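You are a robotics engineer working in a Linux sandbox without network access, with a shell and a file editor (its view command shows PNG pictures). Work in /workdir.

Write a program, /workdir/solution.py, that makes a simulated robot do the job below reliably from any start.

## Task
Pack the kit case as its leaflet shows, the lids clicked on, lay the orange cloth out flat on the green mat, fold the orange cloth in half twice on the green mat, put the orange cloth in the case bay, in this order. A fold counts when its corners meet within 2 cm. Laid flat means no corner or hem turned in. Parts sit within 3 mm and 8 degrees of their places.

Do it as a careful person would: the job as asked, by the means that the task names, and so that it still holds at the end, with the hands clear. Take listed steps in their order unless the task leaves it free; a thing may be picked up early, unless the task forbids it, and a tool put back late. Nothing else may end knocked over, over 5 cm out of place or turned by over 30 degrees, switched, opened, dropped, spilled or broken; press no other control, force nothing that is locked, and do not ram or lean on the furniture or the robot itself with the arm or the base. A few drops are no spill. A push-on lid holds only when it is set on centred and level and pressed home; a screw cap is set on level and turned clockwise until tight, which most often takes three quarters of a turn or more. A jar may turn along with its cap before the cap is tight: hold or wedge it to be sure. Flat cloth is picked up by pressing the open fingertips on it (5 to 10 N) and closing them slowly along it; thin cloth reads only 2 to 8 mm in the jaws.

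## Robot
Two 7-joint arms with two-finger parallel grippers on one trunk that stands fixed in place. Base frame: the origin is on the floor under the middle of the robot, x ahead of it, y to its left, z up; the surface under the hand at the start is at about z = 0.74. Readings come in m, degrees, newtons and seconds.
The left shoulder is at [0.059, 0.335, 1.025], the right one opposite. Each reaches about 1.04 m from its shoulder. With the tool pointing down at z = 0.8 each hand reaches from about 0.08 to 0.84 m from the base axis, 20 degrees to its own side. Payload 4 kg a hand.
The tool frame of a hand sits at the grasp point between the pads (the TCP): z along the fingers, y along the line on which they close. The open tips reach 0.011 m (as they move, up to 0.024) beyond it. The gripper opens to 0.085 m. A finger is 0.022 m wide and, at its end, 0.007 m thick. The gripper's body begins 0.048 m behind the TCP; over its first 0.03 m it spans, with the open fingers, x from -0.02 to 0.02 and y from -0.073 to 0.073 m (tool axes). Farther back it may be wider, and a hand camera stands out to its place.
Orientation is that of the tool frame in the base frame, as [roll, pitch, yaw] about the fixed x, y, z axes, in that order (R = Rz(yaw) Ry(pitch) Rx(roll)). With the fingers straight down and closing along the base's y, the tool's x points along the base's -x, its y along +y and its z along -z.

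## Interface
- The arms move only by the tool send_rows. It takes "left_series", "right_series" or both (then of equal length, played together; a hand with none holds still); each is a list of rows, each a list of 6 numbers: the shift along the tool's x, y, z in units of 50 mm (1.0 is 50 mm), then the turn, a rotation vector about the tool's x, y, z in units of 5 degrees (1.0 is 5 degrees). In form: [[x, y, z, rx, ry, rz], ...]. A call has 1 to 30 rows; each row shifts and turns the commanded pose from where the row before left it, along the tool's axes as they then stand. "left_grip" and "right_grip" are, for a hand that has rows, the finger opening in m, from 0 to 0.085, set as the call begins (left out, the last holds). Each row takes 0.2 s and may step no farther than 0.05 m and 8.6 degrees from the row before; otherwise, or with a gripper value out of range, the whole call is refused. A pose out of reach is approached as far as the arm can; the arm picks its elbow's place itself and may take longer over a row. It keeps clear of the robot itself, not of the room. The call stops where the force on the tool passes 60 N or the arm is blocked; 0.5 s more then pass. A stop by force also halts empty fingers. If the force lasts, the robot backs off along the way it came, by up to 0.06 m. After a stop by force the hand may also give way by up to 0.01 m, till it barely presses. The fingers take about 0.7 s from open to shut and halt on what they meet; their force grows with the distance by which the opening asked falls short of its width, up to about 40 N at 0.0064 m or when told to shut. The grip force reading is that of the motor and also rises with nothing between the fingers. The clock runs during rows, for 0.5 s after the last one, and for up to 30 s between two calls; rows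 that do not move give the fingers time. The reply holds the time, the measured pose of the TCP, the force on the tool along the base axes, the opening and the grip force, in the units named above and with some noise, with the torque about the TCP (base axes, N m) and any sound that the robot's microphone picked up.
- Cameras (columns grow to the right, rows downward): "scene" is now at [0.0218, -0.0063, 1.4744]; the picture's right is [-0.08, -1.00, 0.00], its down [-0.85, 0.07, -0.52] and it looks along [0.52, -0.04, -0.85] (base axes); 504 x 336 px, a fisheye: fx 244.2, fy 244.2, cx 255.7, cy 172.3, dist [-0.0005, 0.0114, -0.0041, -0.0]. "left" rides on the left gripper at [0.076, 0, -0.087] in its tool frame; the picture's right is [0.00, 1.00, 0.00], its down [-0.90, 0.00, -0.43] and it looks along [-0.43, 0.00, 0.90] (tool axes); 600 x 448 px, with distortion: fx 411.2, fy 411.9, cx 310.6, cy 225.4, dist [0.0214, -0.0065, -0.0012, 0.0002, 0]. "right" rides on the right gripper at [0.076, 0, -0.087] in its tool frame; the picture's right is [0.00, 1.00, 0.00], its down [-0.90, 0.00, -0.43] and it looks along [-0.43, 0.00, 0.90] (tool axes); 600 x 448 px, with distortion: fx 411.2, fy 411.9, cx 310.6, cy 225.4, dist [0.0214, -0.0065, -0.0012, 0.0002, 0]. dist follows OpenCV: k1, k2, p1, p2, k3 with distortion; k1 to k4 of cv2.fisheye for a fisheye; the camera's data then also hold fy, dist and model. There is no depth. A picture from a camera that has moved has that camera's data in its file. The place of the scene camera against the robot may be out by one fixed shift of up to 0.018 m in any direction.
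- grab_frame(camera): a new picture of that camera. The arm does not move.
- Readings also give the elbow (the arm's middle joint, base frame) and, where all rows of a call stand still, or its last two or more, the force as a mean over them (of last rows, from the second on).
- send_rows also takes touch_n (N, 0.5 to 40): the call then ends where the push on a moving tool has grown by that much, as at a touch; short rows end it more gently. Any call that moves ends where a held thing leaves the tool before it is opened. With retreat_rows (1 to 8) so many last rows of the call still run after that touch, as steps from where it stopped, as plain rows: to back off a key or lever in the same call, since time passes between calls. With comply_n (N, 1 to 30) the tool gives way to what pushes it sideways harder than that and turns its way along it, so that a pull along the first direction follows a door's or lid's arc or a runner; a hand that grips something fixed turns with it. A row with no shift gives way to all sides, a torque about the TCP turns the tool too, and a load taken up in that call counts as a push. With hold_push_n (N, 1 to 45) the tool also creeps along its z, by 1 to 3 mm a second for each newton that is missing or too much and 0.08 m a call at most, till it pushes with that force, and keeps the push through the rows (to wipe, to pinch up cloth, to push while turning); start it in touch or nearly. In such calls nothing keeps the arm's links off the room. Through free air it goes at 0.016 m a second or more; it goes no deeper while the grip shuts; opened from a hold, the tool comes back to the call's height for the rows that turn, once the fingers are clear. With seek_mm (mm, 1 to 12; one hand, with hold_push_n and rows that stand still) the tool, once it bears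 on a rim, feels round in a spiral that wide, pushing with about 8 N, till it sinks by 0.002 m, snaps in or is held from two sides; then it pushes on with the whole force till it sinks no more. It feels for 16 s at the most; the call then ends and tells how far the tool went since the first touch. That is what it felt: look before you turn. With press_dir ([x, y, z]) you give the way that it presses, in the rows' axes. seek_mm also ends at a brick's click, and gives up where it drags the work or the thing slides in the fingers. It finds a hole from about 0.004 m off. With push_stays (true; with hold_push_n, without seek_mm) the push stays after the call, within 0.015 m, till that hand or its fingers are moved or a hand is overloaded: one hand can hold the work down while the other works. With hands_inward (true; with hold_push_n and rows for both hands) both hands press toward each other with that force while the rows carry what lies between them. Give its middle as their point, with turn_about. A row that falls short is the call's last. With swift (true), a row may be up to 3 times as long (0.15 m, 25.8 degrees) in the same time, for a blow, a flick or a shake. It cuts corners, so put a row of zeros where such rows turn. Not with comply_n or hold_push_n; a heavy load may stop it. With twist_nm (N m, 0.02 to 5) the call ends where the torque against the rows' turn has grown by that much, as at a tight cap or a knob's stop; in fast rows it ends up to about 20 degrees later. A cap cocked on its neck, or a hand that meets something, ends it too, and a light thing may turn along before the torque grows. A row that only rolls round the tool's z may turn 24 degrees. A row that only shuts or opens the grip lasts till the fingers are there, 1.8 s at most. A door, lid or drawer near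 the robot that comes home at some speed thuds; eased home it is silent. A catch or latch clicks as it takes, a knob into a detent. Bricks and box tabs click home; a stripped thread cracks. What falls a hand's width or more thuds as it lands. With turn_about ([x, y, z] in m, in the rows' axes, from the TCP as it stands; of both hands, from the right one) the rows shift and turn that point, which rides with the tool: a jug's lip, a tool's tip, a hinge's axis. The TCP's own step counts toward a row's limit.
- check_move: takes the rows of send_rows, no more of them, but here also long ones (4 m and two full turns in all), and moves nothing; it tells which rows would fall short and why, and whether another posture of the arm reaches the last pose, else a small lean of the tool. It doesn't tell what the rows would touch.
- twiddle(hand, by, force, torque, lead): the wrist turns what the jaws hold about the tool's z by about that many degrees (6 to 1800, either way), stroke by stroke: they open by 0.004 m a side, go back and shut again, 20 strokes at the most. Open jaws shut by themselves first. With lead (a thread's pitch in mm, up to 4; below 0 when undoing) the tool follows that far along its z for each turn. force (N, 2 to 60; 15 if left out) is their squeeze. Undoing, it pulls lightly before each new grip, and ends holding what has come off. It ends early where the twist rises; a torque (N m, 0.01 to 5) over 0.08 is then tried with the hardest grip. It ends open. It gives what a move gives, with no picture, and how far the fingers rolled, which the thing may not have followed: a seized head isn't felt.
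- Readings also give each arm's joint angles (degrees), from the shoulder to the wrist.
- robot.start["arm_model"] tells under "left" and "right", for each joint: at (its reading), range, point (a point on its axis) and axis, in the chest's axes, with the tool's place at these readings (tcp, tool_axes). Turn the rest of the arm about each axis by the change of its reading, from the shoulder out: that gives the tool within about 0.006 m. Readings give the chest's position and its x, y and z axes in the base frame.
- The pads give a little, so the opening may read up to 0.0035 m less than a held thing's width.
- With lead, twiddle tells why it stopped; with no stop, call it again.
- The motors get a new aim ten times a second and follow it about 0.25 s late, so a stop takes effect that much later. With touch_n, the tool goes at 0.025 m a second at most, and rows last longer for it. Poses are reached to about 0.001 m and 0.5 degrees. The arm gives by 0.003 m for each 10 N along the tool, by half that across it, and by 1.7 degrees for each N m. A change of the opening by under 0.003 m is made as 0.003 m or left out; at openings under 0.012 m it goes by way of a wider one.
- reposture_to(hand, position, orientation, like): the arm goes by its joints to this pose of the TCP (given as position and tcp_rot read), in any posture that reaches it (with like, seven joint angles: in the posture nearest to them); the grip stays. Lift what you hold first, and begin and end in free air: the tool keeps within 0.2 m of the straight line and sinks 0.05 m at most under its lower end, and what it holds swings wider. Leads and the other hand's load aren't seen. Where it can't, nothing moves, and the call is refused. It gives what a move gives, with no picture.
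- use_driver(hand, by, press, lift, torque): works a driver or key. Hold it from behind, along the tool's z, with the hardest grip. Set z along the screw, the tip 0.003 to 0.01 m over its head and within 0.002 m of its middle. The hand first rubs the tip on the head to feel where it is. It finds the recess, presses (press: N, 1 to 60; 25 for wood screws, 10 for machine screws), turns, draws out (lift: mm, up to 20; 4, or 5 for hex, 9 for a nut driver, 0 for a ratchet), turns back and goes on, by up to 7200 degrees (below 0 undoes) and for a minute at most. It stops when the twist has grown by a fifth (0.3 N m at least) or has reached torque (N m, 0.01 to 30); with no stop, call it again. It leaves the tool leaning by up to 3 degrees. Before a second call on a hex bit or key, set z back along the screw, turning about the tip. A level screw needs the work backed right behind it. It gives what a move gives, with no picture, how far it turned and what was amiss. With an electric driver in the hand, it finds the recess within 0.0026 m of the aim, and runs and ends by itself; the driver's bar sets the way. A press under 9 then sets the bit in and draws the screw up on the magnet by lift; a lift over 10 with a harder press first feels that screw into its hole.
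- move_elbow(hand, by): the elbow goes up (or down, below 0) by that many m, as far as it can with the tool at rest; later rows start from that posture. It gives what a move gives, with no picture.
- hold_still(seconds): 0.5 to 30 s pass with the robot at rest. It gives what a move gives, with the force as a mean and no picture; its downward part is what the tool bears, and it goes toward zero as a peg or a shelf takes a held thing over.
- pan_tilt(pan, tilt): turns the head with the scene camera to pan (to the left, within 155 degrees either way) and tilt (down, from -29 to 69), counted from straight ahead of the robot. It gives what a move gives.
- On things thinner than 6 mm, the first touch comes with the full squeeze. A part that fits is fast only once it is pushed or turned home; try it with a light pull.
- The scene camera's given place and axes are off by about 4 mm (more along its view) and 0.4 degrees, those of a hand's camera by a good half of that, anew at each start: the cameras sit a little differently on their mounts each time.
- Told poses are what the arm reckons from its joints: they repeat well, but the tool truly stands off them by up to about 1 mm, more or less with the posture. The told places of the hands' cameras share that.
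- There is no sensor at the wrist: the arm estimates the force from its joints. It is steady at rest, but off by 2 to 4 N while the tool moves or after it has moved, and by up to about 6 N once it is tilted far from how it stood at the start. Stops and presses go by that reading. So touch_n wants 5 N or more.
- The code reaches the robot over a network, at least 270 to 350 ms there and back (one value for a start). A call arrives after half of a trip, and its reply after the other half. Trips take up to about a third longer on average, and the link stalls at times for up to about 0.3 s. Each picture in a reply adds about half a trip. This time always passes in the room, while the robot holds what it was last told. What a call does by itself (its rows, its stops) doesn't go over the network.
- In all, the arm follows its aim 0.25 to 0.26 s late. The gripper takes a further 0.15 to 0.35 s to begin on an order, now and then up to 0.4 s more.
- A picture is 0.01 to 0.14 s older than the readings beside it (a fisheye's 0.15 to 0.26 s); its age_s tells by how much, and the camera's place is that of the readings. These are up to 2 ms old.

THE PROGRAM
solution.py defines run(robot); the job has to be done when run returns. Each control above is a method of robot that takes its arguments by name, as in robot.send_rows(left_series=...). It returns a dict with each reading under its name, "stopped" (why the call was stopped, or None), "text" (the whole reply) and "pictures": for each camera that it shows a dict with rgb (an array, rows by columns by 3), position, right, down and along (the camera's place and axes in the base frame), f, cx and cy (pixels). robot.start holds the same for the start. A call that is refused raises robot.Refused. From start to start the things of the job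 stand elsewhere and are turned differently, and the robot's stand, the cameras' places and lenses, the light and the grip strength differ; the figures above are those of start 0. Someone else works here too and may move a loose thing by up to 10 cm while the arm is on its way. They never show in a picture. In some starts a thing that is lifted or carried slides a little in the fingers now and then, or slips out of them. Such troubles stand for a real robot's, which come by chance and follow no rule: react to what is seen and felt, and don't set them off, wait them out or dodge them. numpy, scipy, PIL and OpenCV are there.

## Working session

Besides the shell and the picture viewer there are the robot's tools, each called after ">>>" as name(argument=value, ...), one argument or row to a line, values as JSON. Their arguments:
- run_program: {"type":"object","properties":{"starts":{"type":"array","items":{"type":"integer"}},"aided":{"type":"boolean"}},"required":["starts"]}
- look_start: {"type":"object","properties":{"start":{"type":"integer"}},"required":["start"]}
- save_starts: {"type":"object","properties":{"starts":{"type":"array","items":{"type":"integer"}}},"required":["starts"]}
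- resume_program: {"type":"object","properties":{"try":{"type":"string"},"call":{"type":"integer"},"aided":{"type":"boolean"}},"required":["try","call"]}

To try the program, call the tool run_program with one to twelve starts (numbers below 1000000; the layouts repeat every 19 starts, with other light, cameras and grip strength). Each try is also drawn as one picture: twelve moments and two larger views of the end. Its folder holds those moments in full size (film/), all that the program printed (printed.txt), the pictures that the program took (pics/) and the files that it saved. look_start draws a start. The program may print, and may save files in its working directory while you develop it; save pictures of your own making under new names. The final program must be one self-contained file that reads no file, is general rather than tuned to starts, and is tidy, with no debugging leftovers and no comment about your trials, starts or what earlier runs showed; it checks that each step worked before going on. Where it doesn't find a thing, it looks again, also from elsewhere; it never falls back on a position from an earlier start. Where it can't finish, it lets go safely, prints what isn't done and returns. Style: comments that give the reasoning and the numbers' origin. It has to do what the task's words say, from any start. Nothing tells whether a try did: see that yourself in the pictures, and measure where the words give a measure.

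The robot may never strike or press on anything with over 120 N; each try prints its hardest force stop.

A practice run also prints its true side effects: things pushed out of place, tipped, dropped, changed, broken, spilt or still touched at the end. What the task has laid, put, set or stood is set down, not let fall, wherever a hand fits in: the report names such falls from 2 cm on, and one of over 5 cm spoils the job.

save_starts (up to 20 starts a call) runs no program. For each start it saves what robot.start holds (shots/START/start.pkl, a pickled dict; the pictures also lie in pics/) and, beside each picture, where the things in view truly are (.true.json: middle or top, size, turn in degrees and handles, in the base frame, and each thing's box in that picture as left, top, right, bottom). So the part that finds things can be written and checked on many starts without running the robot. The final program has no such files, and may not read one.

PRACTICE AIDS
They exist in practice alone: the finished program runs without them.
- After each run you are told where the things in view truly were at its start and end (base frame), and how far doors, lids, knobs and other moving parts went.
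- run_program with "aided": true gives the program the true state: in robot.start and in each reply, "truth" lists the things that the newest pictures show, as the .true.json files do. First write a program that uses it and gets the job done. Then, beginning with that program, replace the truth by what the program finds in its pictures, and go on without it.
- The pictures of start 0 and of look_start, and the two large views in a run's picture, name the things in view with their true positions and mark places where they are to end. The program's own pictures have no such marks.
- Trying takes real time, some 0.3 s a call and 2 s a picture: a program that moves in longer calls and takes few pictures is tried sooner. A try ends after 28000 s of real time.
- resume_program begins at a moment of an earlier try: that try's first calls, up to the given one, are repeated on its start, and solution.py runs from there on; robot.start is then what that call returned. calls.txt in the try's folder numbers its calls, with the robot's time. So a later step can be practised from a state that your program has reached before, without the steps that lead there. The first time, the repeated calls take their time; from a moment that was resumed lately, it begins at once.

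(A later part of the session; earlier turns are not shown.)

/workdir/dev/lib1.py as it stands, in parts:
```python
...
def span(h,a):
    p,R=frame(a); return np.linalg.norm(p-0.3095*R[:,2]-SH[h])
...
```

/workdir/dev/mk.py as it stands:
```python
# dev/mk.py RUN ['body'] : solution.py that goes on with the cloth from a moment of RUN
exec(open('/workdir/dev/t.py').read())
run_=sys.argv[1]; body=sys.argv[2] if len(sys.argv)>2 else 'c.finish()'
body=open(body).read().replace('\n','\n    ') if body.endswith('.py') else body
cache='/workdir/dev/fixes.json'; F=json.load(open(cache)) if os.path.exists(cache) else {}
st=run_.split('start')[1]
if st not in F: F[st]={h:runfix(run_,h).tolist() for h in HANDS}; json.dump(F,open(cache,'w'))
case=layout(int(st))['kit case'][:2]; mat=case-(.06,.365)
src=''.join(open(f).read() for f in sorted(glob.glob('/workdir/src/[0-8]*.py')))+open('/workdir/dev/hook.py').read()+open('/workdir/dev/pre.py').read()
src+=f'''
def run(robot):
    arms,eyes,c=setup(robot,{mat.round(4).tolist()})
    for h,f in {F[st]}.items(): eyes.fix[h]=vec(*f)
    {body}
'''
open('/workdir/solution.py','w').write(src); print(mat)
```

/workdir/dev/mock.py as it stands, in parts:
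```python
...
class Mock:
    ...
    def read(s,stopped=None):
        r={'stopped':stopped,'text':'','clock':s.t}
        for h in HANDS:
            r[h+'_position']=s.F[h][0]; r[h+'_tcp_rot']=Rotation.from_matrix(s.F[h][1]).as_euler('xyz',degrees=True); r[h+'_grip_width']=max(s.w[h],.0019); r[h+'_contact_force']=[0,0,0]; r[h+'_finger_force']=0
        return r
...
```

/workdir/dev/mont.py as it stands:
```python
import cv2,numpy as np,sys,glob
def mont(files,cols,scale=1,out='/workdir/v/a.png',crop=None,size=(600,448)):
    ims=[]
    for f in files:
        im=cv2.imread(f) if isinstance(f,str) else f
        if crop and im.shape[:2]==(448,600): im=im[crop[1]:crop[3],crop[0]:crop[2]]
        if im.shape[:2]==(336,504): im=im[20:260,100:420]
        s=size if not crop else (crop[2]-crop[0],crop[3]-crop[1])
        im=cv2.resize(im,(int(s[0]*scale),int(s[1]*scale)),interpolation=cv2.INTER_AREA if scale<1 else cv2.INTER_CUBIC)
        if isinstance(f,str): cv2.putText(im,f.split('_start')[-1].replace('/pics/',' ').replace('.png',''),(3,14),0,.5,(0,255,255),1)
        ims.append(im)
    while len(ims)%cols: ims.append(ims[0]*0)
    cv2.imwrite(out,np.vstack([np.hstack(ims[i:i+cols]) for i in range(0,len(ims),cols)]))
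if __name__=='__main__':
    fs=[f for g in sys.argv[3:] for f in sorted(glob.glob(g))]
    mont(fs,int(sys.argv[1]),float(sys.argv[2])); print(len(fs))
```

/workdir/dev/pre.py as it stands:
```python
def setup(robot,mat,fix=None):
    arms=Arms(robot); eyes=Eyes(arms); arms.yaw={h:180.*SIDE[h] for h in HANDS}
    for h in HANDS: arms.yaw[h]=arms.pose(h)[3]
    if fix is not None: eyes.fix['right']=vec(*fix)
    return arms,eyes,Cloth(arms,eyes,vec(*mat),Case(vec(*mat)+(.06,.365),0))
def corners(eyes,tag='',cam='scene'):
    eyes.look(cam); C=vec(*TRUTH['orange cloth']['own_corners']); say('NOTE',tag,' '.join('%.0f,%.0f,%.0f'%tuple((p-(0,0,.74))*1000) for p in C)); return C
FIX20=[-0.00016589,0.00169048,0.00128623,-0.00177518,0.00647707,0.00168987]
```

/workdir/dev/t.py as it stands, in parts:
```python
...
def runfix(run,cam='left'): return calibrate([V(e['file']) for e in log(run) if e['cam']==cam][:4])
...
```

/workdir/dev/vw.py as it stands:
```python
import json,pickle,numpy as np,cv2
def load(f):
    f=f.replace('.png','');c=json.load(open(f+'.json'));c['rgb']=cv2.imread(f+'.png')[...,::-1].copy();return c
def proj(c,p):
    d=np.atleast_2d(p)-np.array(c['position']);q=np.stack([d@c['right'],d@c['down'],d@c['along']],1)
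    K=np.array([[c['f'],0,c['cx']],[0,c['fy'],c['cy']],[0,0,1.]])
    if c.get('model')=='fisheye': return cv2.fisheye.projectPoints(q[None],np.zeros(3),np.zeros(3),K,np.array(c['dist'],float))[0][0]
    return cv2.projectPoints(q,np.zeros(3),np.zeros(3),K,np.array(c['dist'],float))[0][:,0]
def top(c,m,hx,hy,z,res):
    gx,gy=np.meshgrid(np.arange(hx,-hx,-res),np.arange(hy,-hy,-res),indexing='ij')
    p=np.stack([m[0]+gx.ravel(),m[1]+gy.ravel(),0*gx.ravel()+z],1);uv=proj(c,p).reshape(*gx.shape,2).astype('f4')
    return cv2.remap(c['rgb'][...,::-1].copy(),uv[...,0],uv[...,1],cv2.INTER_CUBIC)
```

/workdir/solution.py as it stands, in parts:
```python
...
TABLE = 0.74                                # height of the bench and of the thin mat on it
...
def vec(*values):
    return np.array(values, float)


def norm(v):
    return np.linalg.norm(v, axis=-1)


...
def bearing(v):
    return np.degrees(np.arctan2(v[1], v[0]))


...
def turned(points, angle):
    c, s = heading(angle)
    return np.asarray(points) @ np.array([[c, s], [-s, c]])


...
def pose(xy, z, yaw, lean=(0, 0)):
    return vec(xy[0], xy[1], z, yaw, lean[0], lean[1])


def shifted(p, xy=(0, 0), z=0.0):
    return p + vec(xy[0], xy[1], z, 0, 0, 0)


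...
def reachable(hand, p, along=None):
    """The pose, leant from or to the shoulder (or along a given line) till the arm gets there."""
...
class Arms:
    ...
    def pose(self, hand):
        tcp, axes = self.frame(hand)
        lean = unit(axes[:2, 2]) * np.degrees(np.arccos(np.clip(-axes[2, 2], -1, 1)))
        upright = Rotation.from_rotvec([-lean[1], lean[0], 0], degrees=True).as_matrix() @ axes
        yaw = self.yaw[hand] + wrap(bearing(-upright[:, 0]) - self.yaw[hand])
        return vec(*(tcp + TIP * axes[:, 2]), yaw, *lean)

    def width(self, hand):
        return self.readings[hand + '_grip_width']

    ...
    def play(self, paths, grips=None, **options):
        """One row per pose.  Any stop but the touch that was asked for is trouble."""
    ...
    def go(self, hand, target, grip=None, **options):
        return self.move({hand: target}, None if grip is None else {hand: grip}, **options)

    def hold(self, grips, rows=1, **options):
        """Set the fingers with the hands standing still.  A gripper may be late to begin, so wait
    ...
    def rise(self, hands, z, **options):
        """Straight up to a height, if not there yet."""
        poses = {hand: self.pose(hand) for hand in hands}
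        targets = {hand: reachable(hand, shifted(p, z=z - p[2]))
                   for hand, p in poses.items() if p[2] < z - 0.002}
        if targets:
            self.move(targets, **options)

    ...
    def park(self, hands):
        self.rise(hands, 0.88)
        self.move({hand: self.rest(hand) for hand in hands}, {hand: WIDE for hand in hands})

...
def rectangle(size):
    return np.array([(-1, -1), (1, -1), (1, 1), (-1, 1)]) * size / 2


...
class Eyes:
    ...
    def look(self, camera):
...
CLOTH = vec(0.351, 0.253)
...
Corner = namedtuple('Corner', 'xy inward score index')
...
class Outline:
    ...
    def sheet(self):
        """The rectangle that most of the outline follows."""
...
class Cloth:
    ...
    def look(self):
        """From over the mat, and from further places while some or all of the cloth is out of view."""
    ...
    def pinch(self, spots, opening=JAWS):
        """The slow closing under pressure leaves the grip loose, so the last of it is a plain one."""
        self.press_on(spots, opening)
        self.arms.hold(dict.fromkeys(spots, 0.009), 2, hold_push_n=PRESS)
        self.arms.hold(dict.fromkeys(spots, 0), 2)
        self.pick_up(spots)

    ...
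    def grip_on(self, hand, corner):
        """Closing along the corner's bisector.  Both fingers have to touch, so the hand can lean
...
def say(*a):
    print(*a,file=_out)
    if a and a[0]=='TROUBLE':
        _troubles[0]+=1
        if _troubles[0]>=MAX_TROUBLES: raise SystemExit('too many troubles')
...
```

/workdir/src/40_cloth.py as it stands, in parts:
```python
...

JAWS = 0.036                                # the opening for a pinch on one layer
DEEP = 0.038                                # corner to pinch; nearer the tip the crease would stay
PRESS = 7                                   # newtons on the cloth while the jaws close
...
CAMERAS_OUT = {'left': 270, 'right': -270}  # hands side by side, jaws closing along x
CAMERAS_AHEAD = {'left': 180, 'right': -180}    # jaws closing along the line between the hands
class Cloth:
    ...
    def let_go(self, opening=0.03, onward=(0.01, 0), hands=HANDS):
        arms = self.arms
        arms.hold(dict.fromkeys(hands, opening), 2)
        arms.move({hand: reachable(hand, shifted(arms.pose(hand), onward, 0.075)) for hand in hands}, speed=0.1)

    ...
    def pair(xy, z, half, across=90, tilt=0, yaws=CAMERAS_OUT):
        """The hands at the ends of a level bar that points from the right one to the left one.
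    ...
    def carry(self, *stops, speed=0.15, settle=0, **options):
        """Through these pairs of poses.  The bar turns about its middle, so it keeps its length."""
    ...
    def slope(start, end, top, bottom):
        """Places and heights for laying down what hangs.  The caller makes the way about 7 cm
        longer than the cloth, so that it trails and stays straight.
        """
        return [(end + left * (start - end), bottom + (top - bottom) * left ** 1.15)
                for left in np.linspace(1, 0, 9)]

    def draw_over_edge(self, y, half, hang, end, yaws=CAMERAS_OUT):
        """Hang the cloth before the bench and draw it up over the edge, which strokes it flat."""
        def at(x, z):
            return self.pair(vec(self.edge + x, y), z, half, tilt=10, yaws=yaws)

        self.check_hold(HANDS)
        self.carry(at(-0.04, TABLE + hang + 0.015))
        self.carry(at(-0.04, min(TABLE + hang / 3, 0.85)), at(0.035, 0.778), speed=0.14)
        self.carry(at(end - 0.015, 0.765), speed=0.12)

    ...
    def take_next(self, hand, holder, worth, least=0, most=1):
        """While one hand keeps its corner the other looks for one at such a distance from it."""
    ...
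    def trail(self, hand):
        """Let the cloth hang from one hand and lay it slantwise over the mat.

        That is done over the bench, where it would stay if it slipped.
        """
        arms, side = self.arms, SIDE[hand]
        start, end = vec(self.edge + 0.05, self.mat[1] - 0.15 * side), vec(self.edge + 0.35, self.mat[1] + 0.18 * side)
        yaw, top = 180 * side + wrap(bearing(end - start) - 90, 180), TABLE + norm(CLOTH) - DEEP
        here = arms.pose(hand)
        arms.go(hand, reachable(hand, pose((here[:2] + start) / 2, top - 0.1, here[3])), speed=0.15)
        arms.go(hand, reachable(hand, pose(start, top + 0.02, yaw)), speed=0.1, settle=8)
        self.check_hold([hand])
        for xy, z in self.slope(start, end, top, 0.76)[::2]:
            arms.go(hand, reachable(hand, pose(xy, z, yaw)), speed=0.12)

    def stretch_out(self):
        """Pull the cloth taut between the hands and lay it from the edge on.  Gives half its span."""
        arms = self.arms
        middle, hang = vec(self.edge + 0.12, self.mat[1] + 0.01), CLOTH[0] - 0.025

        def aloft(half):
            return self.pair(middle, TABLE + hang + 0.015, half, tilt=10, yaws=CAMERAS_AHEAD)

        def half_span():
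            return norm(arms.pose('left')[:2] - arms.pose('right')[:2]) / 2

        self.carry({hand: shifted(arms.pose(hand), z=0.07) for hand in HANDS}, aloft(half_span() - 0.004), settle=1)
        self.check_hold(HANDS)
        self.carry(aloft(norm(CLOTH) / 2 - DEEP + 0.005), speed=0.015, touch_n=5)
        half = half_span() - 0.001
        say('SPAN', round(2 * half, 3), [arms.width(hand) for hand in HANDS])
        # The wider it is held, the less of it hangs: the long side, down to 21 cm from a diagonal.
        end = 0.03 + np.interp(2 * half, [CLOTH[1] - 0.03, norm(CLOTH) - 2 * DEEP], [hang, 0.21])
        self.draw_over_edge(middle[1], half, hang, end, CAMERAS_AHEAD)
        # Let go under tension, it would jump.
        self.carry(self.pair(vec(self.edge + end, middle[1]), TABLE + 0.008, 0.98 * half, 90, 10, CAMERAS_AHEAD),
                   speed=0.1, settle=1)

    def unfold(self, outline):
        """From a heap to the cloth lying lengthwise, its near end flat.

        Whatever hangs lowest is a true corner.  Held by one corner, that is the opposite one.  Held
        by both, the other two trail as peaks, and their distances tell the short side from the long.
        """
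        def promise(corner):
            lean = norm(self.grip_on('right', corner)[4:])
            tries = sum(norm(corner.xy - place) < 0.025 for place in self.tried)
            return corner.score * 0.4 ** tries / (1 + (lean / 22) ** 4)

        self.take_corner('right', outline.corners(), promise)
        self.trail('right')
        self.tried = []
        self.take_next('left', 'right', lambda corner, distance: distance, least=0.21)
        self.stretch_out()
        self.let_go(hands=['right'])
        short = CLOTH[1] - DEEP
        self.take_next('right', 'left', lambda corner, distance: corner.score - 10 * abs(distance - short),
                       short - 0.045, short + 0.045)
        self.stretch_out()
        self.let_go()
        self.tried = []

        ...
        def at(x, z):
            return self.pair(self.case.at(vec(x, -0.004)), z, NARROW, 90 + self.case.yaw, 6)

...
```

View /workdir/v/a.png

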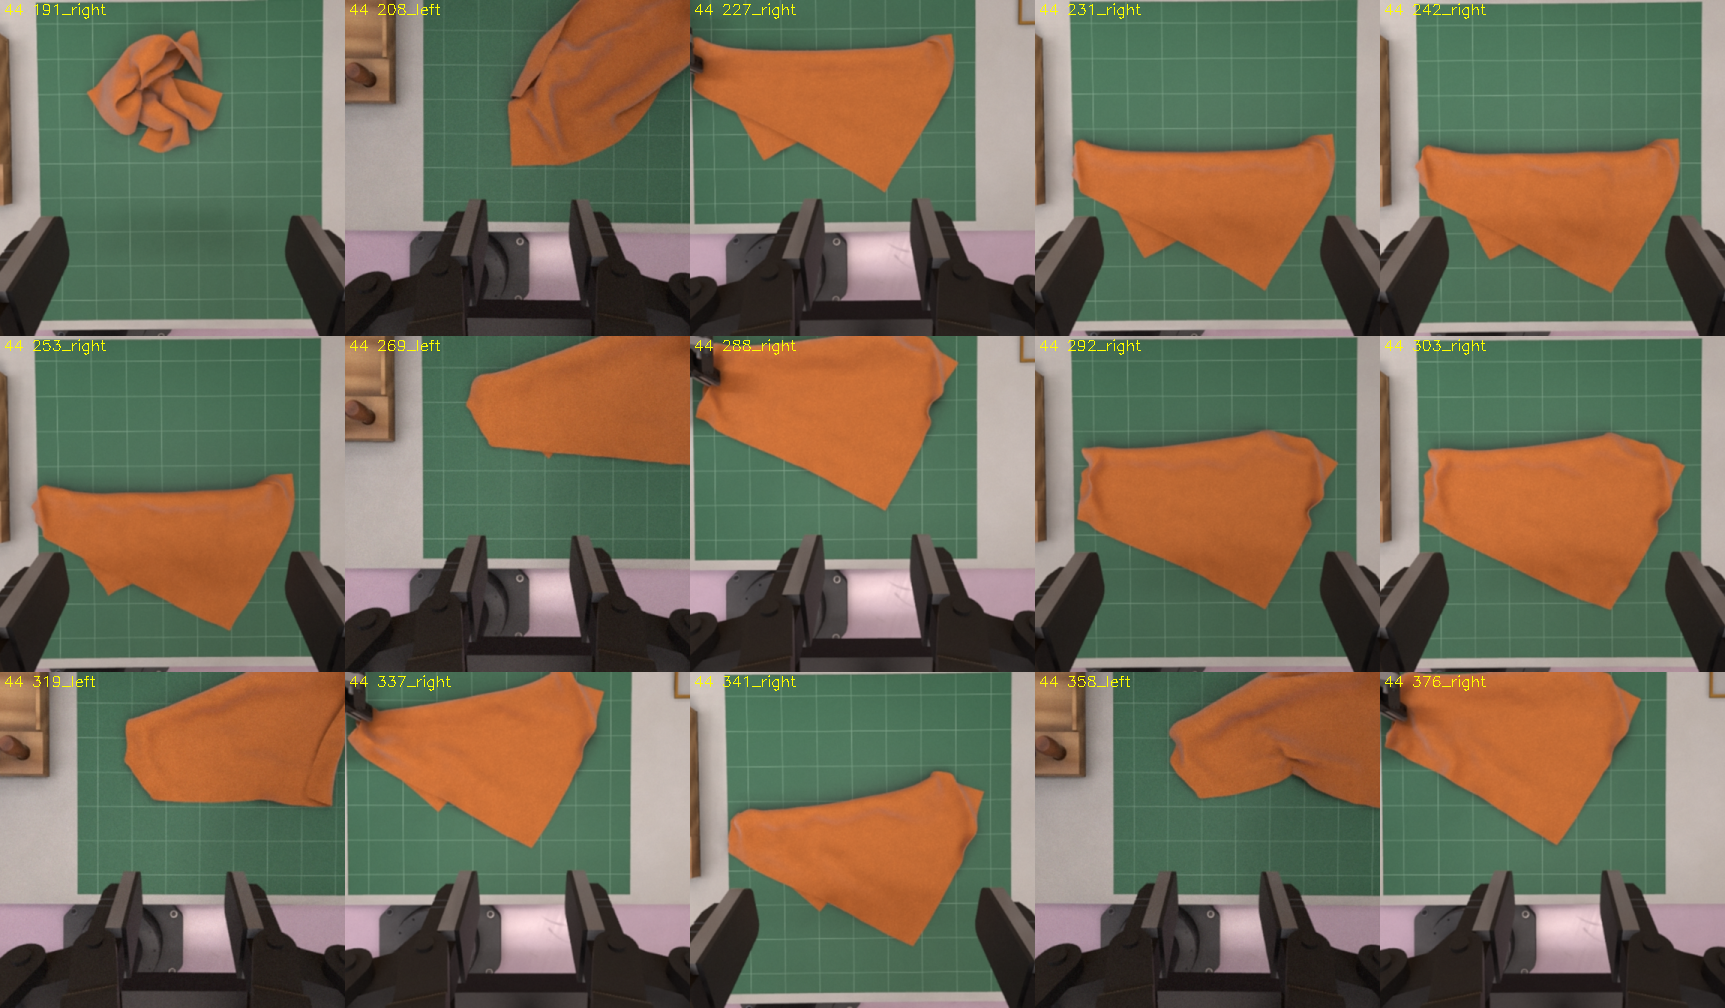

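```bash
cd /workdir; grep -A8 'CORNER' runs/036_start44/log.txt | grep -v '^--' | cut -c1-190 | sed -n '1,45p'
```

```text
CORNER right [ 0.6353 -0.3264] 114 0.88
3 r 0.6203 -0.2928 0.8309 -155 0 -0 F -0.6 -0.4 0.0 w 0.0365 0.0 q 1 44 -5 77 4 58 17 t 323.8 320  
4 r 0.6195 -0.2917 0.7577 -156 0 -0 F 0.2 -0.4 -0.7 w 0.0365 0.1 q 1 50 -4 80 4 49 17 t 325.5 323  
5 r 0.6195 -0.2917 0.7433 -156 0 -0 F -0.4 -0.6 2.3 w 0.0365 0.5 q 1 51 -4 81 4 47 17 t 327.4 329 {'touch_n': 5} ["stopped in row 5 (right hand): the force on the tool changed by as much as 
6 r 0.6200 -0.2908 0.7439 -156 0 -0 F -2.1 -1.2 6.9 w 0.0097 1.6 q 1 51 -4 80 4 47 17 t 329.8 339 {'hold_push_n': 7} 
7 r 0.6205 -0.2918 0.7430 -156 0 0 F -0.7 -1.1 5.7 w 0.0024 12.2 q 1 51 -4 80 4 47 17 t 335.9 356  
8 r 0.6190 -0.2918 0.7546 -156 0 0 F -0.5 -0.4 -0.8 w 0.0024 11.5 q 1 50 -4 80 4 48 17 t 337.2 361  
GRIP [0.0024]
9 r 0.4807 -0.2029 1.0349 -156 -0 0 F -0.2 -0.7 -2.0 w 0.0024 11.7 q 11 18 -7 82 2 79 5 t 340.3 371  
CORNER left [ 0.3873 -0.1935] -41 0.93
18 l 0.4174 -0.2190 0.8304 229 0 0 F 1.0 -1.1 1.3 w 0.0359 0.1 q 42 63 -45 48 40 80 -124 t 363.2 432  
19 l 0.4165 -0.2186 0.7581 229 0 -0 F -0.9 -2.2 0.0 w 0.0359 0.0 q 41 68 -44 53 43 71 -126 t 364.8 436  
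20 l 0.4167 -0.2186 0.7405 229 0 -0 F -1.4 -1.0 1.1 w 0.0359 0.0 q 41 69 -43 53 43 70 -126 t 366.9 441 {'touch_n': 5} ["stopped in row 6 (left hand): the force on the tool changed by as much
21 l 0.4167 -0.2194 0.7414 229 0 -0 F -1.9 1.1 7.2 w 0.0073 0.8 q 41 69 -43 53 43 70 -126 t 369.0 446 {'hold_push_n': 7} 
22 l 0.4167 -0.2194 0.7413 229 0 -0 F -1.8 0.9 6.6 w 0.0019 27.3 q 41 69 -43 53 43 69 -126 t 370.6 450  
23 l 0.4163 -0.2177 0.7511 229 0 -0 F -1.2 -0.7 -1.4 w 0.0019 27.8 q 41 68 -43 53 42 70 -126 t 372.0 455  
GRIP [0.0019]
TRUTH kit case [0.596, 0.1, 0.755] tilt 0 yaw -90.0
CORNER right [ 0.3503 -0.3376] 13 0.99
39 r 0.3875 -0.3296 0.8294 -257 0 0 F -0.3 -0.1 -1.2 w 0.0356 0.1 q 2 20 3 124 -2 34 -74 t 409.7 564  
40 r 0.3873 -0.3284 0.7576 -257 -0 0 F -1.2 -1.4 0.2 w 0.0356 0.0 q 1 31 2 128 -4 20 -72 t 411.1 566  
41 r 0.3881 -0.3284 0.7410 -257 -0 0 F -0.1 -1.5 2.1 w 0.0359 0.3 q 1 33 2 128 -4 17 -72 t 413.1 570 {'touch_n': 5} ["stopped in row 6 (right hand): the force on the tool changed by as much 
42 r 0.3879 -0.3288 0.7417 -257 0 0 F -2.3 -1.7 6.8 w 0.0 1.9 q 1 33 2 129 -4 17 -72 t 415.9 579 {'hold_push_n': 7} 
43 r 0.3885 -0.3291 0.7418 -257 0 -0 F -1.8 -1.7 6.3 w 0.0 5.1 q 1 33 2 128 -4 17 -72 t 421.9 597  
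44 r 0.3878 -0.3292 0.7544 -257 0 0 F -1.4 -0.7 -1.6 w 0.0 4.8 q 2 31 3 128 -4 20 -72 t 423.2 601  
GRIP [0.0]
TROUBLE the right hand does not hold the cloth
CORNER right [ 0.3987 -0.1616] -19 0.93
49 r 0.4335 -0.1740 0.8297 -288 0 -0 F -0.6 -0.1 -0.6 w 0.0365 0.1 q 25 27 4 110 -2 41 -128 t 436.0 615  
50 r 0.4351 -0.1739 0.7579 -289 -0 0 F -1.1 0.2 -1.0 w 0.0365 0.0 q 24 36 3 113 -4 30 -126 t 437.5 616  
51 r 0.4350 -0.1729 0.7417 -289 0 0 F -1.3 -1.0 0.8 w 0.0365 0.5 q 25 38 3 114 -5 27 -126 t 439.4 619 {'touch_n': 5} ["stopped in row 5 (right hand): the force on the tool changed by as much
52 r 0.4376 -0.1723 0.7426 -289 1 0 F 0.0 -0.3 7.3 w 0.0105 4.9 q 25 38 3 114 -5 27 -126 t 441.1 624 {'hold_push_n': 7} 
53 r 0.4360 -0.1725 0.7427 -289 0 0 F -2.1 0.0 7.5 w 0.0 29.1 q 24 38 3 114 -5 27 -125 t 443.3 632  
54 r 0.4346 -0.1733 0.7536 -289 -0 0 F -1.4 -0.4 -1.8 w 0.0 29.0 q 24 36 3 114 -5 29 -125 t 444.5 637  ['stopped in row 2 (right hand): the held thing left the tool; the commanded pose is no
TROUBLE stopped in row 2 (right hand): the held thing left the tool; the commanded pose is now the measured one
55 l 0.4005 0.3996 0.9996 180 0 -0 F -0.5 -1.1 1.9 w 0.0305 0.0 q -70 32 -89 101 32 79 -25 t 446.4 639  
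CORNER right [ 0.5731 -0.4293] 140 0.8
59 r 0.5453 -0.4042 0.8287 -129 0 0 F -0.7 0.8 -0.6 w 0.0359 0.1 q -17 37 -12 93 9 50 51 t 456.6 650  
60 r 0.5430 -0.4047 0.7576 -130 -0 -0 F -0.9 -0.3 -0.2 w 0.0359 0.1 q -15 43 -10 96 11 40 49 t 458.0 652  
61 r 0.5438 -0.4049 0.7414 -130 -0 -0 F -0.9 0.1 0.0 w 0.0359 0.7 q -15 45 -10 96 12 38 48 t 460.1 657 {'touch_n': 5} ["stopped in row 6 (right hand): the force on the tool changed by as muc
62 r 0.5450 -0.4048 0.7421 -130 0 0 F -1.4 0.8 7.6 w 0.0076 0.7 q -15 45 -10 97 11 38 49 t 462.6 666 {'hold_push_n': 7} 
63 r 0.5449 -0.4049 0.7421 -130 0 0 F 0.0 0.1 6.1 w 0.0024 26.2 q -15 45 -10 97 11 38 49 t 464.4 672  
64 r 0.5428 -0.4047 0.7523 -130 -0 0 F -0.6 0.2 -1.0 w 0.0024 26.6 q -15 44 -10 96 11 40 49 t 465.7 677  
GRIP [0.0024]
65 r 0.4398 -0.2595 1.0347 -130 0 -0 F -0.2 -1.3 -0.8 w 0.0024 26.2 q -3 11 -17 91 4 77 35 t 469.1 689  
```

```bash
cd /workdir; cat > dev/b1.py <<'EOF'
eyes.fix['left']=vec(0,0,0,0,0,0)
def trial(hand,xy,inward,depth,opening):
    global DEEP
    DEEP=depth; g=c.grip_on(hand,Corner(xy,inward,1,0))
    arms.go(hand,reachable(hand,shifted(g,z=.05)),opening,speed=.24)
    try: c.pinch({hand:g},opening); res='ok'
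    except Trouble as e: res=str(e)[:40]
    w=arms.width(hand)
    arms.go(hand,shifted(g,z=.002),speed=.05); arms.play({hand:[arms.pose(hand)]*3},hold_push_n=6); arms.hold({hand:opening},3,hold_push_n=6)
    arms.rise([hand],.8); say('NOTE',hand,xy.round(3),round(inward),depth,opening,'w',w,res)
for depth,opening in ((.038,.036),(.044,.050),(.048,.050),(.052,.050),(.040,.046)):
    o=c.look(); s=o.sheet(); say('SHEET',s.size,s.flaw)
    cs=sorted(s.xy+turned(rectangle(s.size),s.yaw),key=lambda xy:xy[1])
    for k,xy in enumerate(cs):
        hand='right' if k<2 else 'left'
        if k==2: arms.park(['right'])
        trial(hand,xy,s.yaw+bearing(np.sign(turned(s.xy-xy,-s.yaw))),depth,opening)
o=c.look(); say('SHEET')
EOF
python dev/mk.py 027_start20 dev/b1.py; python -m py_compile solution.py
```

```text
Traceback (most recent call last):
  File "/workdir/dev/mk.py", line 7, in <module>
    if st not in F: F[st]={h:runfix(run_,h).tolist() for h in HANDS}; json.dump(F,open(cache,'w'))
                             ~~~~~~^^^^^^^^
  File "<string>", line 31, in runfix
  File "src", line 393, in calibrate
ValueError: need at least one array to concatenate
```

>>> resume_program(
  try="031_start20",
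  call=342,
  aided=true,
)

```text
start 20: the program crashed; ended at 833 s after 57 calls; force stops 0; side effects: hk cloth on the floor; picture: runs/037_start20/film.png
truly, at the start (base frame, m): red parts pot middle [0.459, 0.237, 0.761], turned -97.0 degrees; yellow parts pot middle [0.521, 0.317, 0.761], turned -104.0 degrees; blue parts pot middle [0.539, -0.135, 0.761], turned 137.0 degrees; dark pusher middle [0.54, 0.172, 0.768], turned 139.0 degrees; red pot lid middle [0.592, 0.362, 0.748], turned -6.0 degrees; yellow pot lid middle [0.474, 0.123, 0.748], turned -111.0 degrees; blue pot lid middle [0.44, 0.338, 0.748], turned -35.0 degrees; orange cloth middle [0.678, -0.089, 0.762], its own corners [[0.574, -0.074, 0.741], [0.667, -0.186, 0.741], [0.689, -0.153, 0.741], [0.717, 0.017, 0.741]], 26% lying open; green mat top [0.635, -0.165, 0.74], turned -90.0 degrees; case bay top [0.721, 0.2, 0.746], turned -90.0 degrees; kit case middle [0.695, 0.2, 0.755], turned -90.0 degrees; black lock pack middle [0.595, 0.47, 0.748], turned -86.0 degrees; red lock pack middle [0.705, 0.47, 0.748], turned -93.0 degrees
truly, at the end (base frame, m): red parts pot middle [0.607, 0.285, 0.767], turned -97.0 degrees; yellow parts pot middle [0.607, 0.225, 0.767], turned -174.0 degrees; blue parts pot middle [0.607, 0.164, 0.767], turned 57.0 degrees; dark pusher middle [0.606, 0.109, 0.774], turned 59.0 degrees; red pot lid middle [0.607, 0.285, 0.79], turned -6.0 degrees; yellow pot lid middle [0.607, 0.225, 0.79], turned -112.0 degrees; blue pot lid middle [0.607, 0.164, 0.79], turned -35.0 degrees; orange cloth middle [0.519, -0.345, 0.006], its own corners [[0.566, -0.186, 0.003], [0.639, -0.422, 0.001], [0.485, -0.501, 0.001], [0.411, -0.289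, 0.001]], 49% lying open; green mat top [0.635, -0.165, 0.74], turned -90.0 degrees; case bay top [0.721, 0.2, 0.746], turned -90.0 degrees; black lock pack middle [0.595, 0.47, 0.748], turned -86.0 degrees; brown mailer right front ear middle [0.568, 0.65, 0.741], turned to -0.0 degrees (shut 90.0, open 0.0); red lock pack middle [0.705, 0.47, 0.748], turned -93.0 degrees; brown mailer right inner wall middle [0.655, 0.571, 0.741], turned to 0.0 degrees (shut 90.0, open 0.0); kit case middle [0.695, 0.2, 0.755], turned -90.0 degrees; brown mailer right outer wall middle [0.655, 0.64, 0.741], turned to -0.0 degrees (shut 90.0, open 0.0)
truly, parts that move: brown mailer right front ear turns from 90 (shut) to 0 (open) degrees: -0 at the start, -0 to -0 on the way, -0 at the end; brown mailer right outer wall turns from 90 (shut) to 0 (open) degrees: -0 at the start, -0 to -0 on the way, -0 at the end; brown mailer right inner wall turns from 90 (shut) to 0 (open) degrees: 0 at the start, 0 to 0 on the way, 0 at the end
Traceback (most recent call last):
  File "solution.py", line 1522, in run
    c.finish()
    ~~~~~~~~^^
  File "solution.py", line 1452, in finish
    outline = self.look()
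  File "solution.py", line 1125, in look
    return outline or self.outline(views, self.plan)
                      ~~~~~~~~~~~~^^^^^^^^^^^^^^^^^^
  File "solution.py", line 1108, in outline
    return Outline(views, [view.colour('cloth') * ~self.case.covers(view) for view in views], plan)
  File "solution.py", line 1018, in __init__
    raise Trouble('the cloth is not in view')
<run_path>.Trouble: the cloth is not in view
```

```bash
cd /workdir; python dev/cl.py 037_start20 3 | grep -v GRIP | cut -c1-160
```

```text
3 704/11 SHEET 0.997 [ 0.6223 -0.1593] -1.6 [0.3494 0.254 ] 0.0069 True | 452,-28,1 445,-281,6 796,-285,7 799,-46,8 0.99 0.748
28 767/231 SHEET 0.795 [ 0.5261 -0.2701] -0.9 [0.2793 0.2529] 0.0059 True | 389,-142,-73 378,-393,-73 665,-397,8 666,-154,8 0.82 0.748
```

View /workdir/v/a.png

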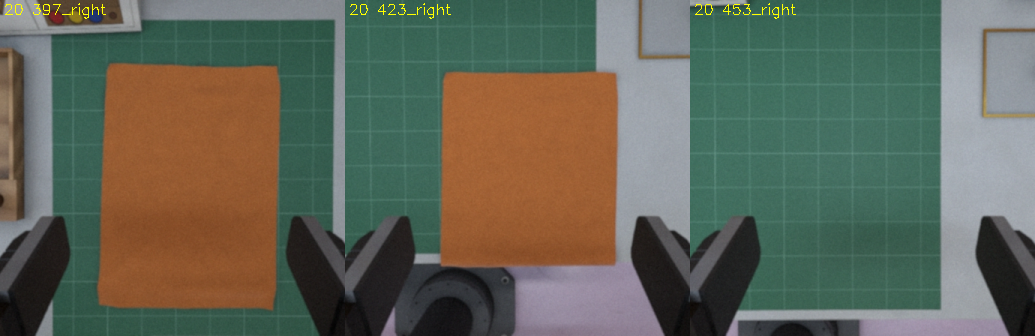

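```bash
cd /workdir; python - <<'EOF'
exec(open('/workdir/dev/t.py').read())
F=json.load(open('dev/fixes.json'))
F['20']={'left':runfix('027_start20','left').tolist(),'right':[-0.00016589,0.00169048,0.00128623,-0.00177518,0.00647707,0.00168987]}
json.dump(F,open('dev/fixes.json','w'))
EOF
sed -i '1d' dev/b1.py; sed -i "2a open('/workdir/solution.py','w').write('build failed')" dev/mk.py; python dev/mk.py 027_start20 dev/b1.py; python -m py_compile solution.py && echo built
```

```text
[ 0.635 -0.165]
built
```

>>> resume_program(
  try="031_start20",
  call=342,
  aided=true,
)

```text
start 20: the program ran to its end; ended at 1178 s after 233 calls; force stops 0; side effects: none; picture: runs/038_start20/film.png
truly, at the start (base frame, m): red parts pot middle [0.459, 0.237, 0.761], turned -97.0 degrees; yellow parts pot middle [0.521, 0.317, 0.761], turned -104.0 degrees; blue parts pot middle [0.539, -0.135, 0.761], turned 137.0 degrees; dark pusher middle [0.54, 0.172, 0.768], turned 139.0 degrees; red pot lid middle [0.592, 0.362, 0.748], turned -6.0 degrees; yellow pot lid middle [0.474, 0.123, 0.748], turned -111.0 degrees; blue pot lid middle [0.44, 0.338, 0.748], turned -35.0 degrees; orange cloth middle [0.678, -0.089, 0.762], its own corners [[0.574, -0.074, 0.741], [0.667, -0.186, 0.741], [0.689, -0.153, 0.741], [0.717, 0.017, 0.741]], 26% lying open; green mat top [0.635, -0.165, 0.74], turned -90.0 degrees; case bay top [0.721, 0.2, 0.746], turned -90.0 degrees; kit case middle [0.695, 0.2, 0.755], turned -90.0 degrees; black lock pack middle [0.595, 0.47, 0.748], turned -86.0 degrees; red lock pack middle [0.705, 0.47, 0.748], turned -93.0 degrees
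truly, at the end (base frame, m): red parts pot middle [0.607, 0.285, 0.767], turned -97.0 degrees; yellow parts pot middle [0.607, 0.225, 0.767], turned -174.0 degrees; blue parts pot middle [0.607, 0.164, 0.767], turned 57.0 degrees; dark pusher middle [0.606, 0.109, 0.774], turned 59.0 degrees; red pot lid middle [0.607, 0.285, 0.79], turned -6.0 degrees; yellow pot lid middle [0.607, 0.225, 0.79], turned -112.0 degrees; blue pot lid middle [0.607, 0.164, 0.79], turned -35.0 degrees; orange cloth middle [0.639, -0.151, 0.742], its own corners [[0.469, -0.032, 0.741], [0.468, -0.266, 0.743], [0.808, -0.277, 0.746], [0.808, -0.029, 0.75]], 97% lying open; green mat top [0.635, -0.165, 0.74], turned -90.0 degrees; case bay top [0.721, 0.2, 0.746], turned -90.0 degrees; black lock pack middle [0.595, 0.47, 0.748], turned -86.0 degrees; brown mailer right front ear middle [0.568, 0.65, 0.741], turned to -0.0 degrees (shut 90.0, open 0.0); red lock pack middle [0.705, 0.47, 0.748], turned -93.0 degrees; brown mailer right inner wall middle [0.655, 0.571, 0.741], turned to 0.0 degrees (shut 90.0, open 0.0); kit case middle [0.695, 0.2, 0.755], turned -90.0 degrees; brown mailer right outer wall middle [0.655, 0.64, 0.741], turned to -0.0 degrees (shut 90.0, open 0.0)
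truly, parts that move: brown mailer right front ear turns from 90 (shut) to 0 (open) degrees: -0 at the start, -0 to -0 on the way, -0 at the end; brown mailer right outer wall turns from 90 (shut) to 0 (open) degrees: -0 at the start, -0 to -0 on the way, -0 at the end; brown mailer right inner wall turns from 90 (shut) to 0 (open) degrees: 0 at the start, 0 to 0 on the way, 0 at the end
```

```bash
cd /workdir; python dev/cl.py 038_start20 3 | grep -v GRIP | cut -c1-160
```

```text
1 701/7 SHEET [0.35131692 0.25429937] 0.006799971264691796 | 452,-28,1 445,-281,6 796,-285,7 799,-46,8 0.99 0.748
    NOTE right [ 0.794 -0.292] 133 0.038 0.036 w 0.0026 ok
    NOTE right [ 0.443 -0.283] 43 0.038 0.036 w 0.0026 ok
    NOTE left [ 0.801 -0.038] -137 0.038 0.036 w 0.0019 ok
    NOTE left [ 0.45  -0.029] -47 0.038 0.036 w 0.0 the left hand does not hold the cloth
46 804/271 SHEET [0.35222549 0.25463271] 0.008611698669650097 | 446,-22,1 445,-273,1 788,-279,7 792,-37,8 0.98 0.751
    NOTE right [ 0.791 -0.287] 134 0.044 0.05 w 0.0026 ok
    NOTE right [ 0.439 -0.278] 44 0.044 0.05 w 0.0026 ok
    NOTE left [ 0.798 -0.032] -136 0.044 0.05 w 0.0019 ok
    NOTE left [ 0.446 -0.023] -46 0.044 0.05 w 0.0019 ok
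94 898/514 SHEET [0.34947644 0.25255371] 0.012290423357893324 | 459,-34,1 450,-264,2 793,-279,6 793,-35,8 0.96 0.753
    NOTE right [ 0.797 -0.285] 133 0.048 0.05 w 0.0026 ok
    NOTE right [ 0.448 -0.275] 43 0.048 0.05 w 0.0026 ok
    NOTE left [ 0.805 -0.033] -137 0.048 0.05 w 0.0026 ok
    NOTE left [ 0.455 -0.022] -47 0.048 0.05 w 0.0019 ok
142 992/739 SHEET [0.34900811 0.25219331] 0.014294175770349544 | 468,-35,1 451,-262,1 796,-276,13 798,-32,9 0.96 0.754
    NOTE right [ 0.8   -0.281] 134 0.052 0.05 w 0.0026 ok
    NOTE right [ 0.451 -0.276] 44 0.052 0.05 w 0.0026 ok
    NOTE left [ 0.804 -0.029] -136 0.052 0.05 w 0.0029 ok
    NOTE left [ 0.455 -0.023] -46 0.052 0.05 w 0.0026 ok
187 1082/949 SHEET [0.3485361 0.2527603] 0.011323338723302939 | 464,-32,1 457,-265,2 797,-276,15 797,-34,10 0.97 0.755
    NOTE right [ 0.802 -0.284] 133 0.04 0.046 w 0.0019 ok
    NOTE right [ 0.453 -0.274] 43 0.04 0.046 w 0.0026 ok
    NOTE left [ 0.809 -0.031] -137 0.04 0.046 w 0.0019 ok
    NOTE left [ 0.461 -0.021] -47 0.04 0.046 w 0.0064 ok
232 1177/1175 SHEET | 469,-32,1 468,-266,3 808,-277,6 808,-29,10 0.97 0.754
```

View /workdir/v/a.png

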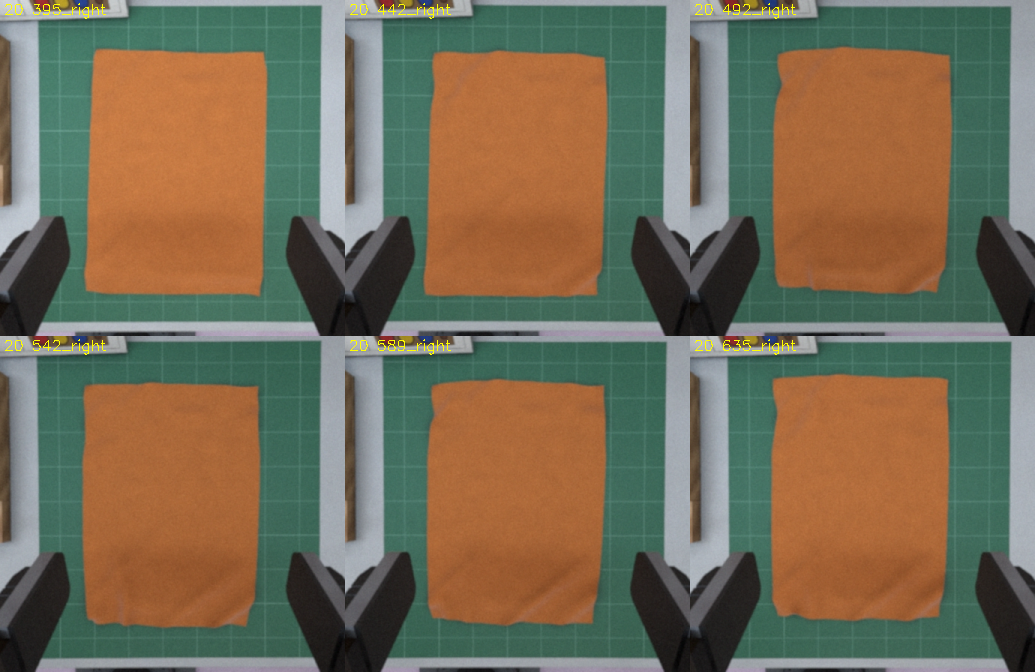

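```bash
cd /workdir
python - <<'EOF'
s=open('src/40_cloth.py').read()
s=s.replace('''JAWS = 0.036                                # the opening for a pinch on one layer
DEEP = 0.038 ''','''JAWS = 0.050                                # less cloth between the pads is too stiff to buckle up
DEEP = 0.046 ''')
s=s.replace('''    def stretch_out(self):
        """Pull the cloth taut between the hands and lay it from the edge on.  Gives half its span."""''','''    def stretch_out(self, tilt):
        """Pull the cloth taut between the hands and lay it from the edge on."""''')
s=s.replace('''        self.carry(aloft(norm(CLOTH) / 2 - DEEP + 0.005), speed=0.015, touch_n=5)''','''        self.carry(aloft(norm(CLOTH) / 2 - DEEP + 0.008), speed=0.015, touch_n=5)''')
s=s.replace('''        # Let go under tension, it would jump.
        self.carry(self.pair(vec(self.edge + end, middle[1]), TABLE + 0.008, 0.98 * half, 90, 10, CAMERAS_AHEAD),
                   speed=0.1, settle=1)
''','''        # Let go under tension, it would jump.  The tips hang clear of the mat, to spring outward.
        self.carry(self.pair(vec(self.edge + end, middle[1]), TABLE + 0.03, 0.98 * half, 90, tilt, CAMERAS_AHEAD),
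                   speed=0.1, settle=1)
        say('NOTE', 'laid', _n)
''')
s=s.replace('''self.draw_over_edge(middle[1], half, hang, end, CAMERAS_AHEAD)''','''self.draw_over_edge(middle[1], half, hang, end, CAMERAS_AHEAD, 0.772)''')
s=s.replace('''def draw_over_edge(self, y, half, hang, end, yaws=CAMERAS_OUT):''','''def draw_over_edge(self, y, half, hang, end, yaws=CAMERAS_OUT, low=0.765):''').replace("self.carry(at(end - 0.015, 0.765), speed=0.12)","self.carry(at(end - 0.015, low), speed=0.12)")
s=s.replace('''        self.stretch_out()
        self.let_go(hands=['right'])
        short = CLOTH[1] - DEEP
        self.take_next('right', 'left', lambda corner, distance: corner.score - 10 * abs(distance - short),
                       short - 0.045, short + 0.045)
        self.stretch_out()
        self.let_go()
''','''        self.stretch_out((25, 10))
        self.let_go(hands=['right'])
        self.take_next('right', 'left', lambda corner, distance: corner.score - 5 * abs(distance - 0.2), 0.13, 0.255)
        self.stretch_out(10)
        self.let_go()
''')
s=s.replace('''        for xy, z in self.slope(start, end, top, 0.76)[::2]:
            arms.go(hand, reachable(hand, pose(xy, z, yaw)), speed=0.12)
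''','''        for xy, z in self.slope(start, end, top, 0.765)[::2]:
            arms.go(hand, reachable(hand, pose(xy, z, yaw)), speed=0.12)
''')
open('src/40_cloth.py','w').write(s)
EOF
python dev/mock.py .535,-.265 all | tail -3; python dev/mk.py 033_start44; python -m py_compile solution.py && echo built
```

```text
24 51 13 l 0.325 -0.084 0.778 180 -0 -10 r112 r 0.325 -0.426 0.778 -180 0 10 r151 
25 54 8 l 0.515 -0.084 0.772 180 -0 -10 r127 r 0.515 -0.426 0.772 -180 0 10 r159 
26 55 3 l 0.530 -0.087 0.770 180 0 -25 r128 r 0.530 -0.423 0.770 -180 0 10 r159 
[ 0.535 -0.265]
builtTraceback (most recent call last):
  File "/workdir/dev/mock.py", line 42, in <module>
    c.unfold(O()); print('smooth'); c.smooth(vec(e+.04,mat[1]),2.)
    ~~~~~~~~^^^^^
  File "src", line 1325, in unfold
  File "src", line 1308, in stretch_out
NameError: name '_n' is not defined
```

```bash
cd /workdir; echo '_n=[0]' >> dev/t.py; python dev/mock.py .535,-.265 all | tail -1
```

```text
117 234 4 l 0.583 0.100 1.135 180 25 0 r146 r 0.410 -0.400 1.075 -180 0 0 r160 
```

>>> resume_program(
  try="033_start44",
  call=155,
  aided=true,
)

```text
start 44: the program crashed; ended at 1305 s after 413 calls; force stops 0; side effects: hk cloth is still touched; picture: runs/039_start44/film.png
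truly, at the start (base frame, m): red parts pot middle [0.398, 0.006, 0.761], turned -145.0 degrees; yellow parts pot middle [0.391, 0.237, 0.761], turned 176.0 degrees; blue parts pot middle [0.344, 0.091, 0.761], turned 164.0 degrees; dark pusher middle [0.392, 0.162, 0.768], turned -1.0 degrees; red pot lid middle [0.389, -0.186, 0.748], turned -10.0 degrees; yellow pot lid middle [0.321, 0.017, 0.748], turned 40.0 degrees; blue pot lid middle [0.491, -0.167, 0.748], turned -27.0 degrees; orange cloth middle [0.637, -0.227, 0.763], its own corners [[0.562, -0.205, 0.741], [0.634, -0.327, 0.742], [0.649, -0.297, 0.746], [0.637, -0.131, 0.741]], 23% lying open; green mat top [0.535, -0.265, 0.74], turned -90.0 degrees; case bay top [0.621, 0.1, 0.746], turned -90.0 degrees; kit case middle [0.595, 0.1, 0.755], turned -90.0 degrees; clear case lid middle [0.65, -0.622, 0.751], turned -90.0 degrees; black lock pack middle [0.495, 0.37, 0.748], turned -86.0 degrees; short divider middle [0.767, -0.622, 0.757], turned -90.0 degrees; red lock pack middle [0.605, 0.37, 0.748], turned -93.0 degrees
truly, at the end (base frame, m): red parts pot middle [0.508, 0.184, 0.767], turned 174.0 degrees; yellow parts pot middle [0.507, 0.124, 0.767], turned 177.0 degrees; blue parts pot middle [0.507, 0.064, 0.767], turned 163.0 degrees; dark pusher middle [0.507, 0.008, 0.774], turned 0.0 degrees; red pot lid middle [0.508, 0.184, 0.79], turned -10.0 degrees; yellow pot lid middle [0.507, 0.124, 0.79], turned 39.0 degrees; blue pot lid middle [0.507, 0.064, 0.79], turned -27.0 degrees; orange cloth middle [0.649, -0.271, 0.756], its own corners [[0.608, -0.155, 0.742], [0.674, -0.154, 0.741], [0.716, -0.379, 0.744], [0.643, -0.328, 0.749]], 27% lying open; green mat top [0.535, -0.265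, 0.74], turned -90.0 degrees; case bay top [0.622, 0.1, 0.746], turned -90.0 degrees; kit case middle [0.596, 0.1, 0.755], turned -90.0 degrees; kit leaflet middle [0.91, 0.029, 0.873], turned -100.0 degrees
truly, parts that move: brown mailer right front ear turns from 90 (shut) to 0 (open) degrees: -0 at the start, -0 to -0 on the way, -0 at the end; brown mailer right inner wall turns from 90 (shut) to 0 (open) degrees: 0 at the start, 0 to 0 on the way, 0 at the end; brown mailer right outer wall turns from 90 (shut) to 0 (open) degrees: -0 at the start, -0 to -0 on the way, -0 at the end; brown mailer front wall turns from 90 (shut) to 0 (open) degrees: 0 at the start, 0 to 0 on the way, 0 at the end
time
```

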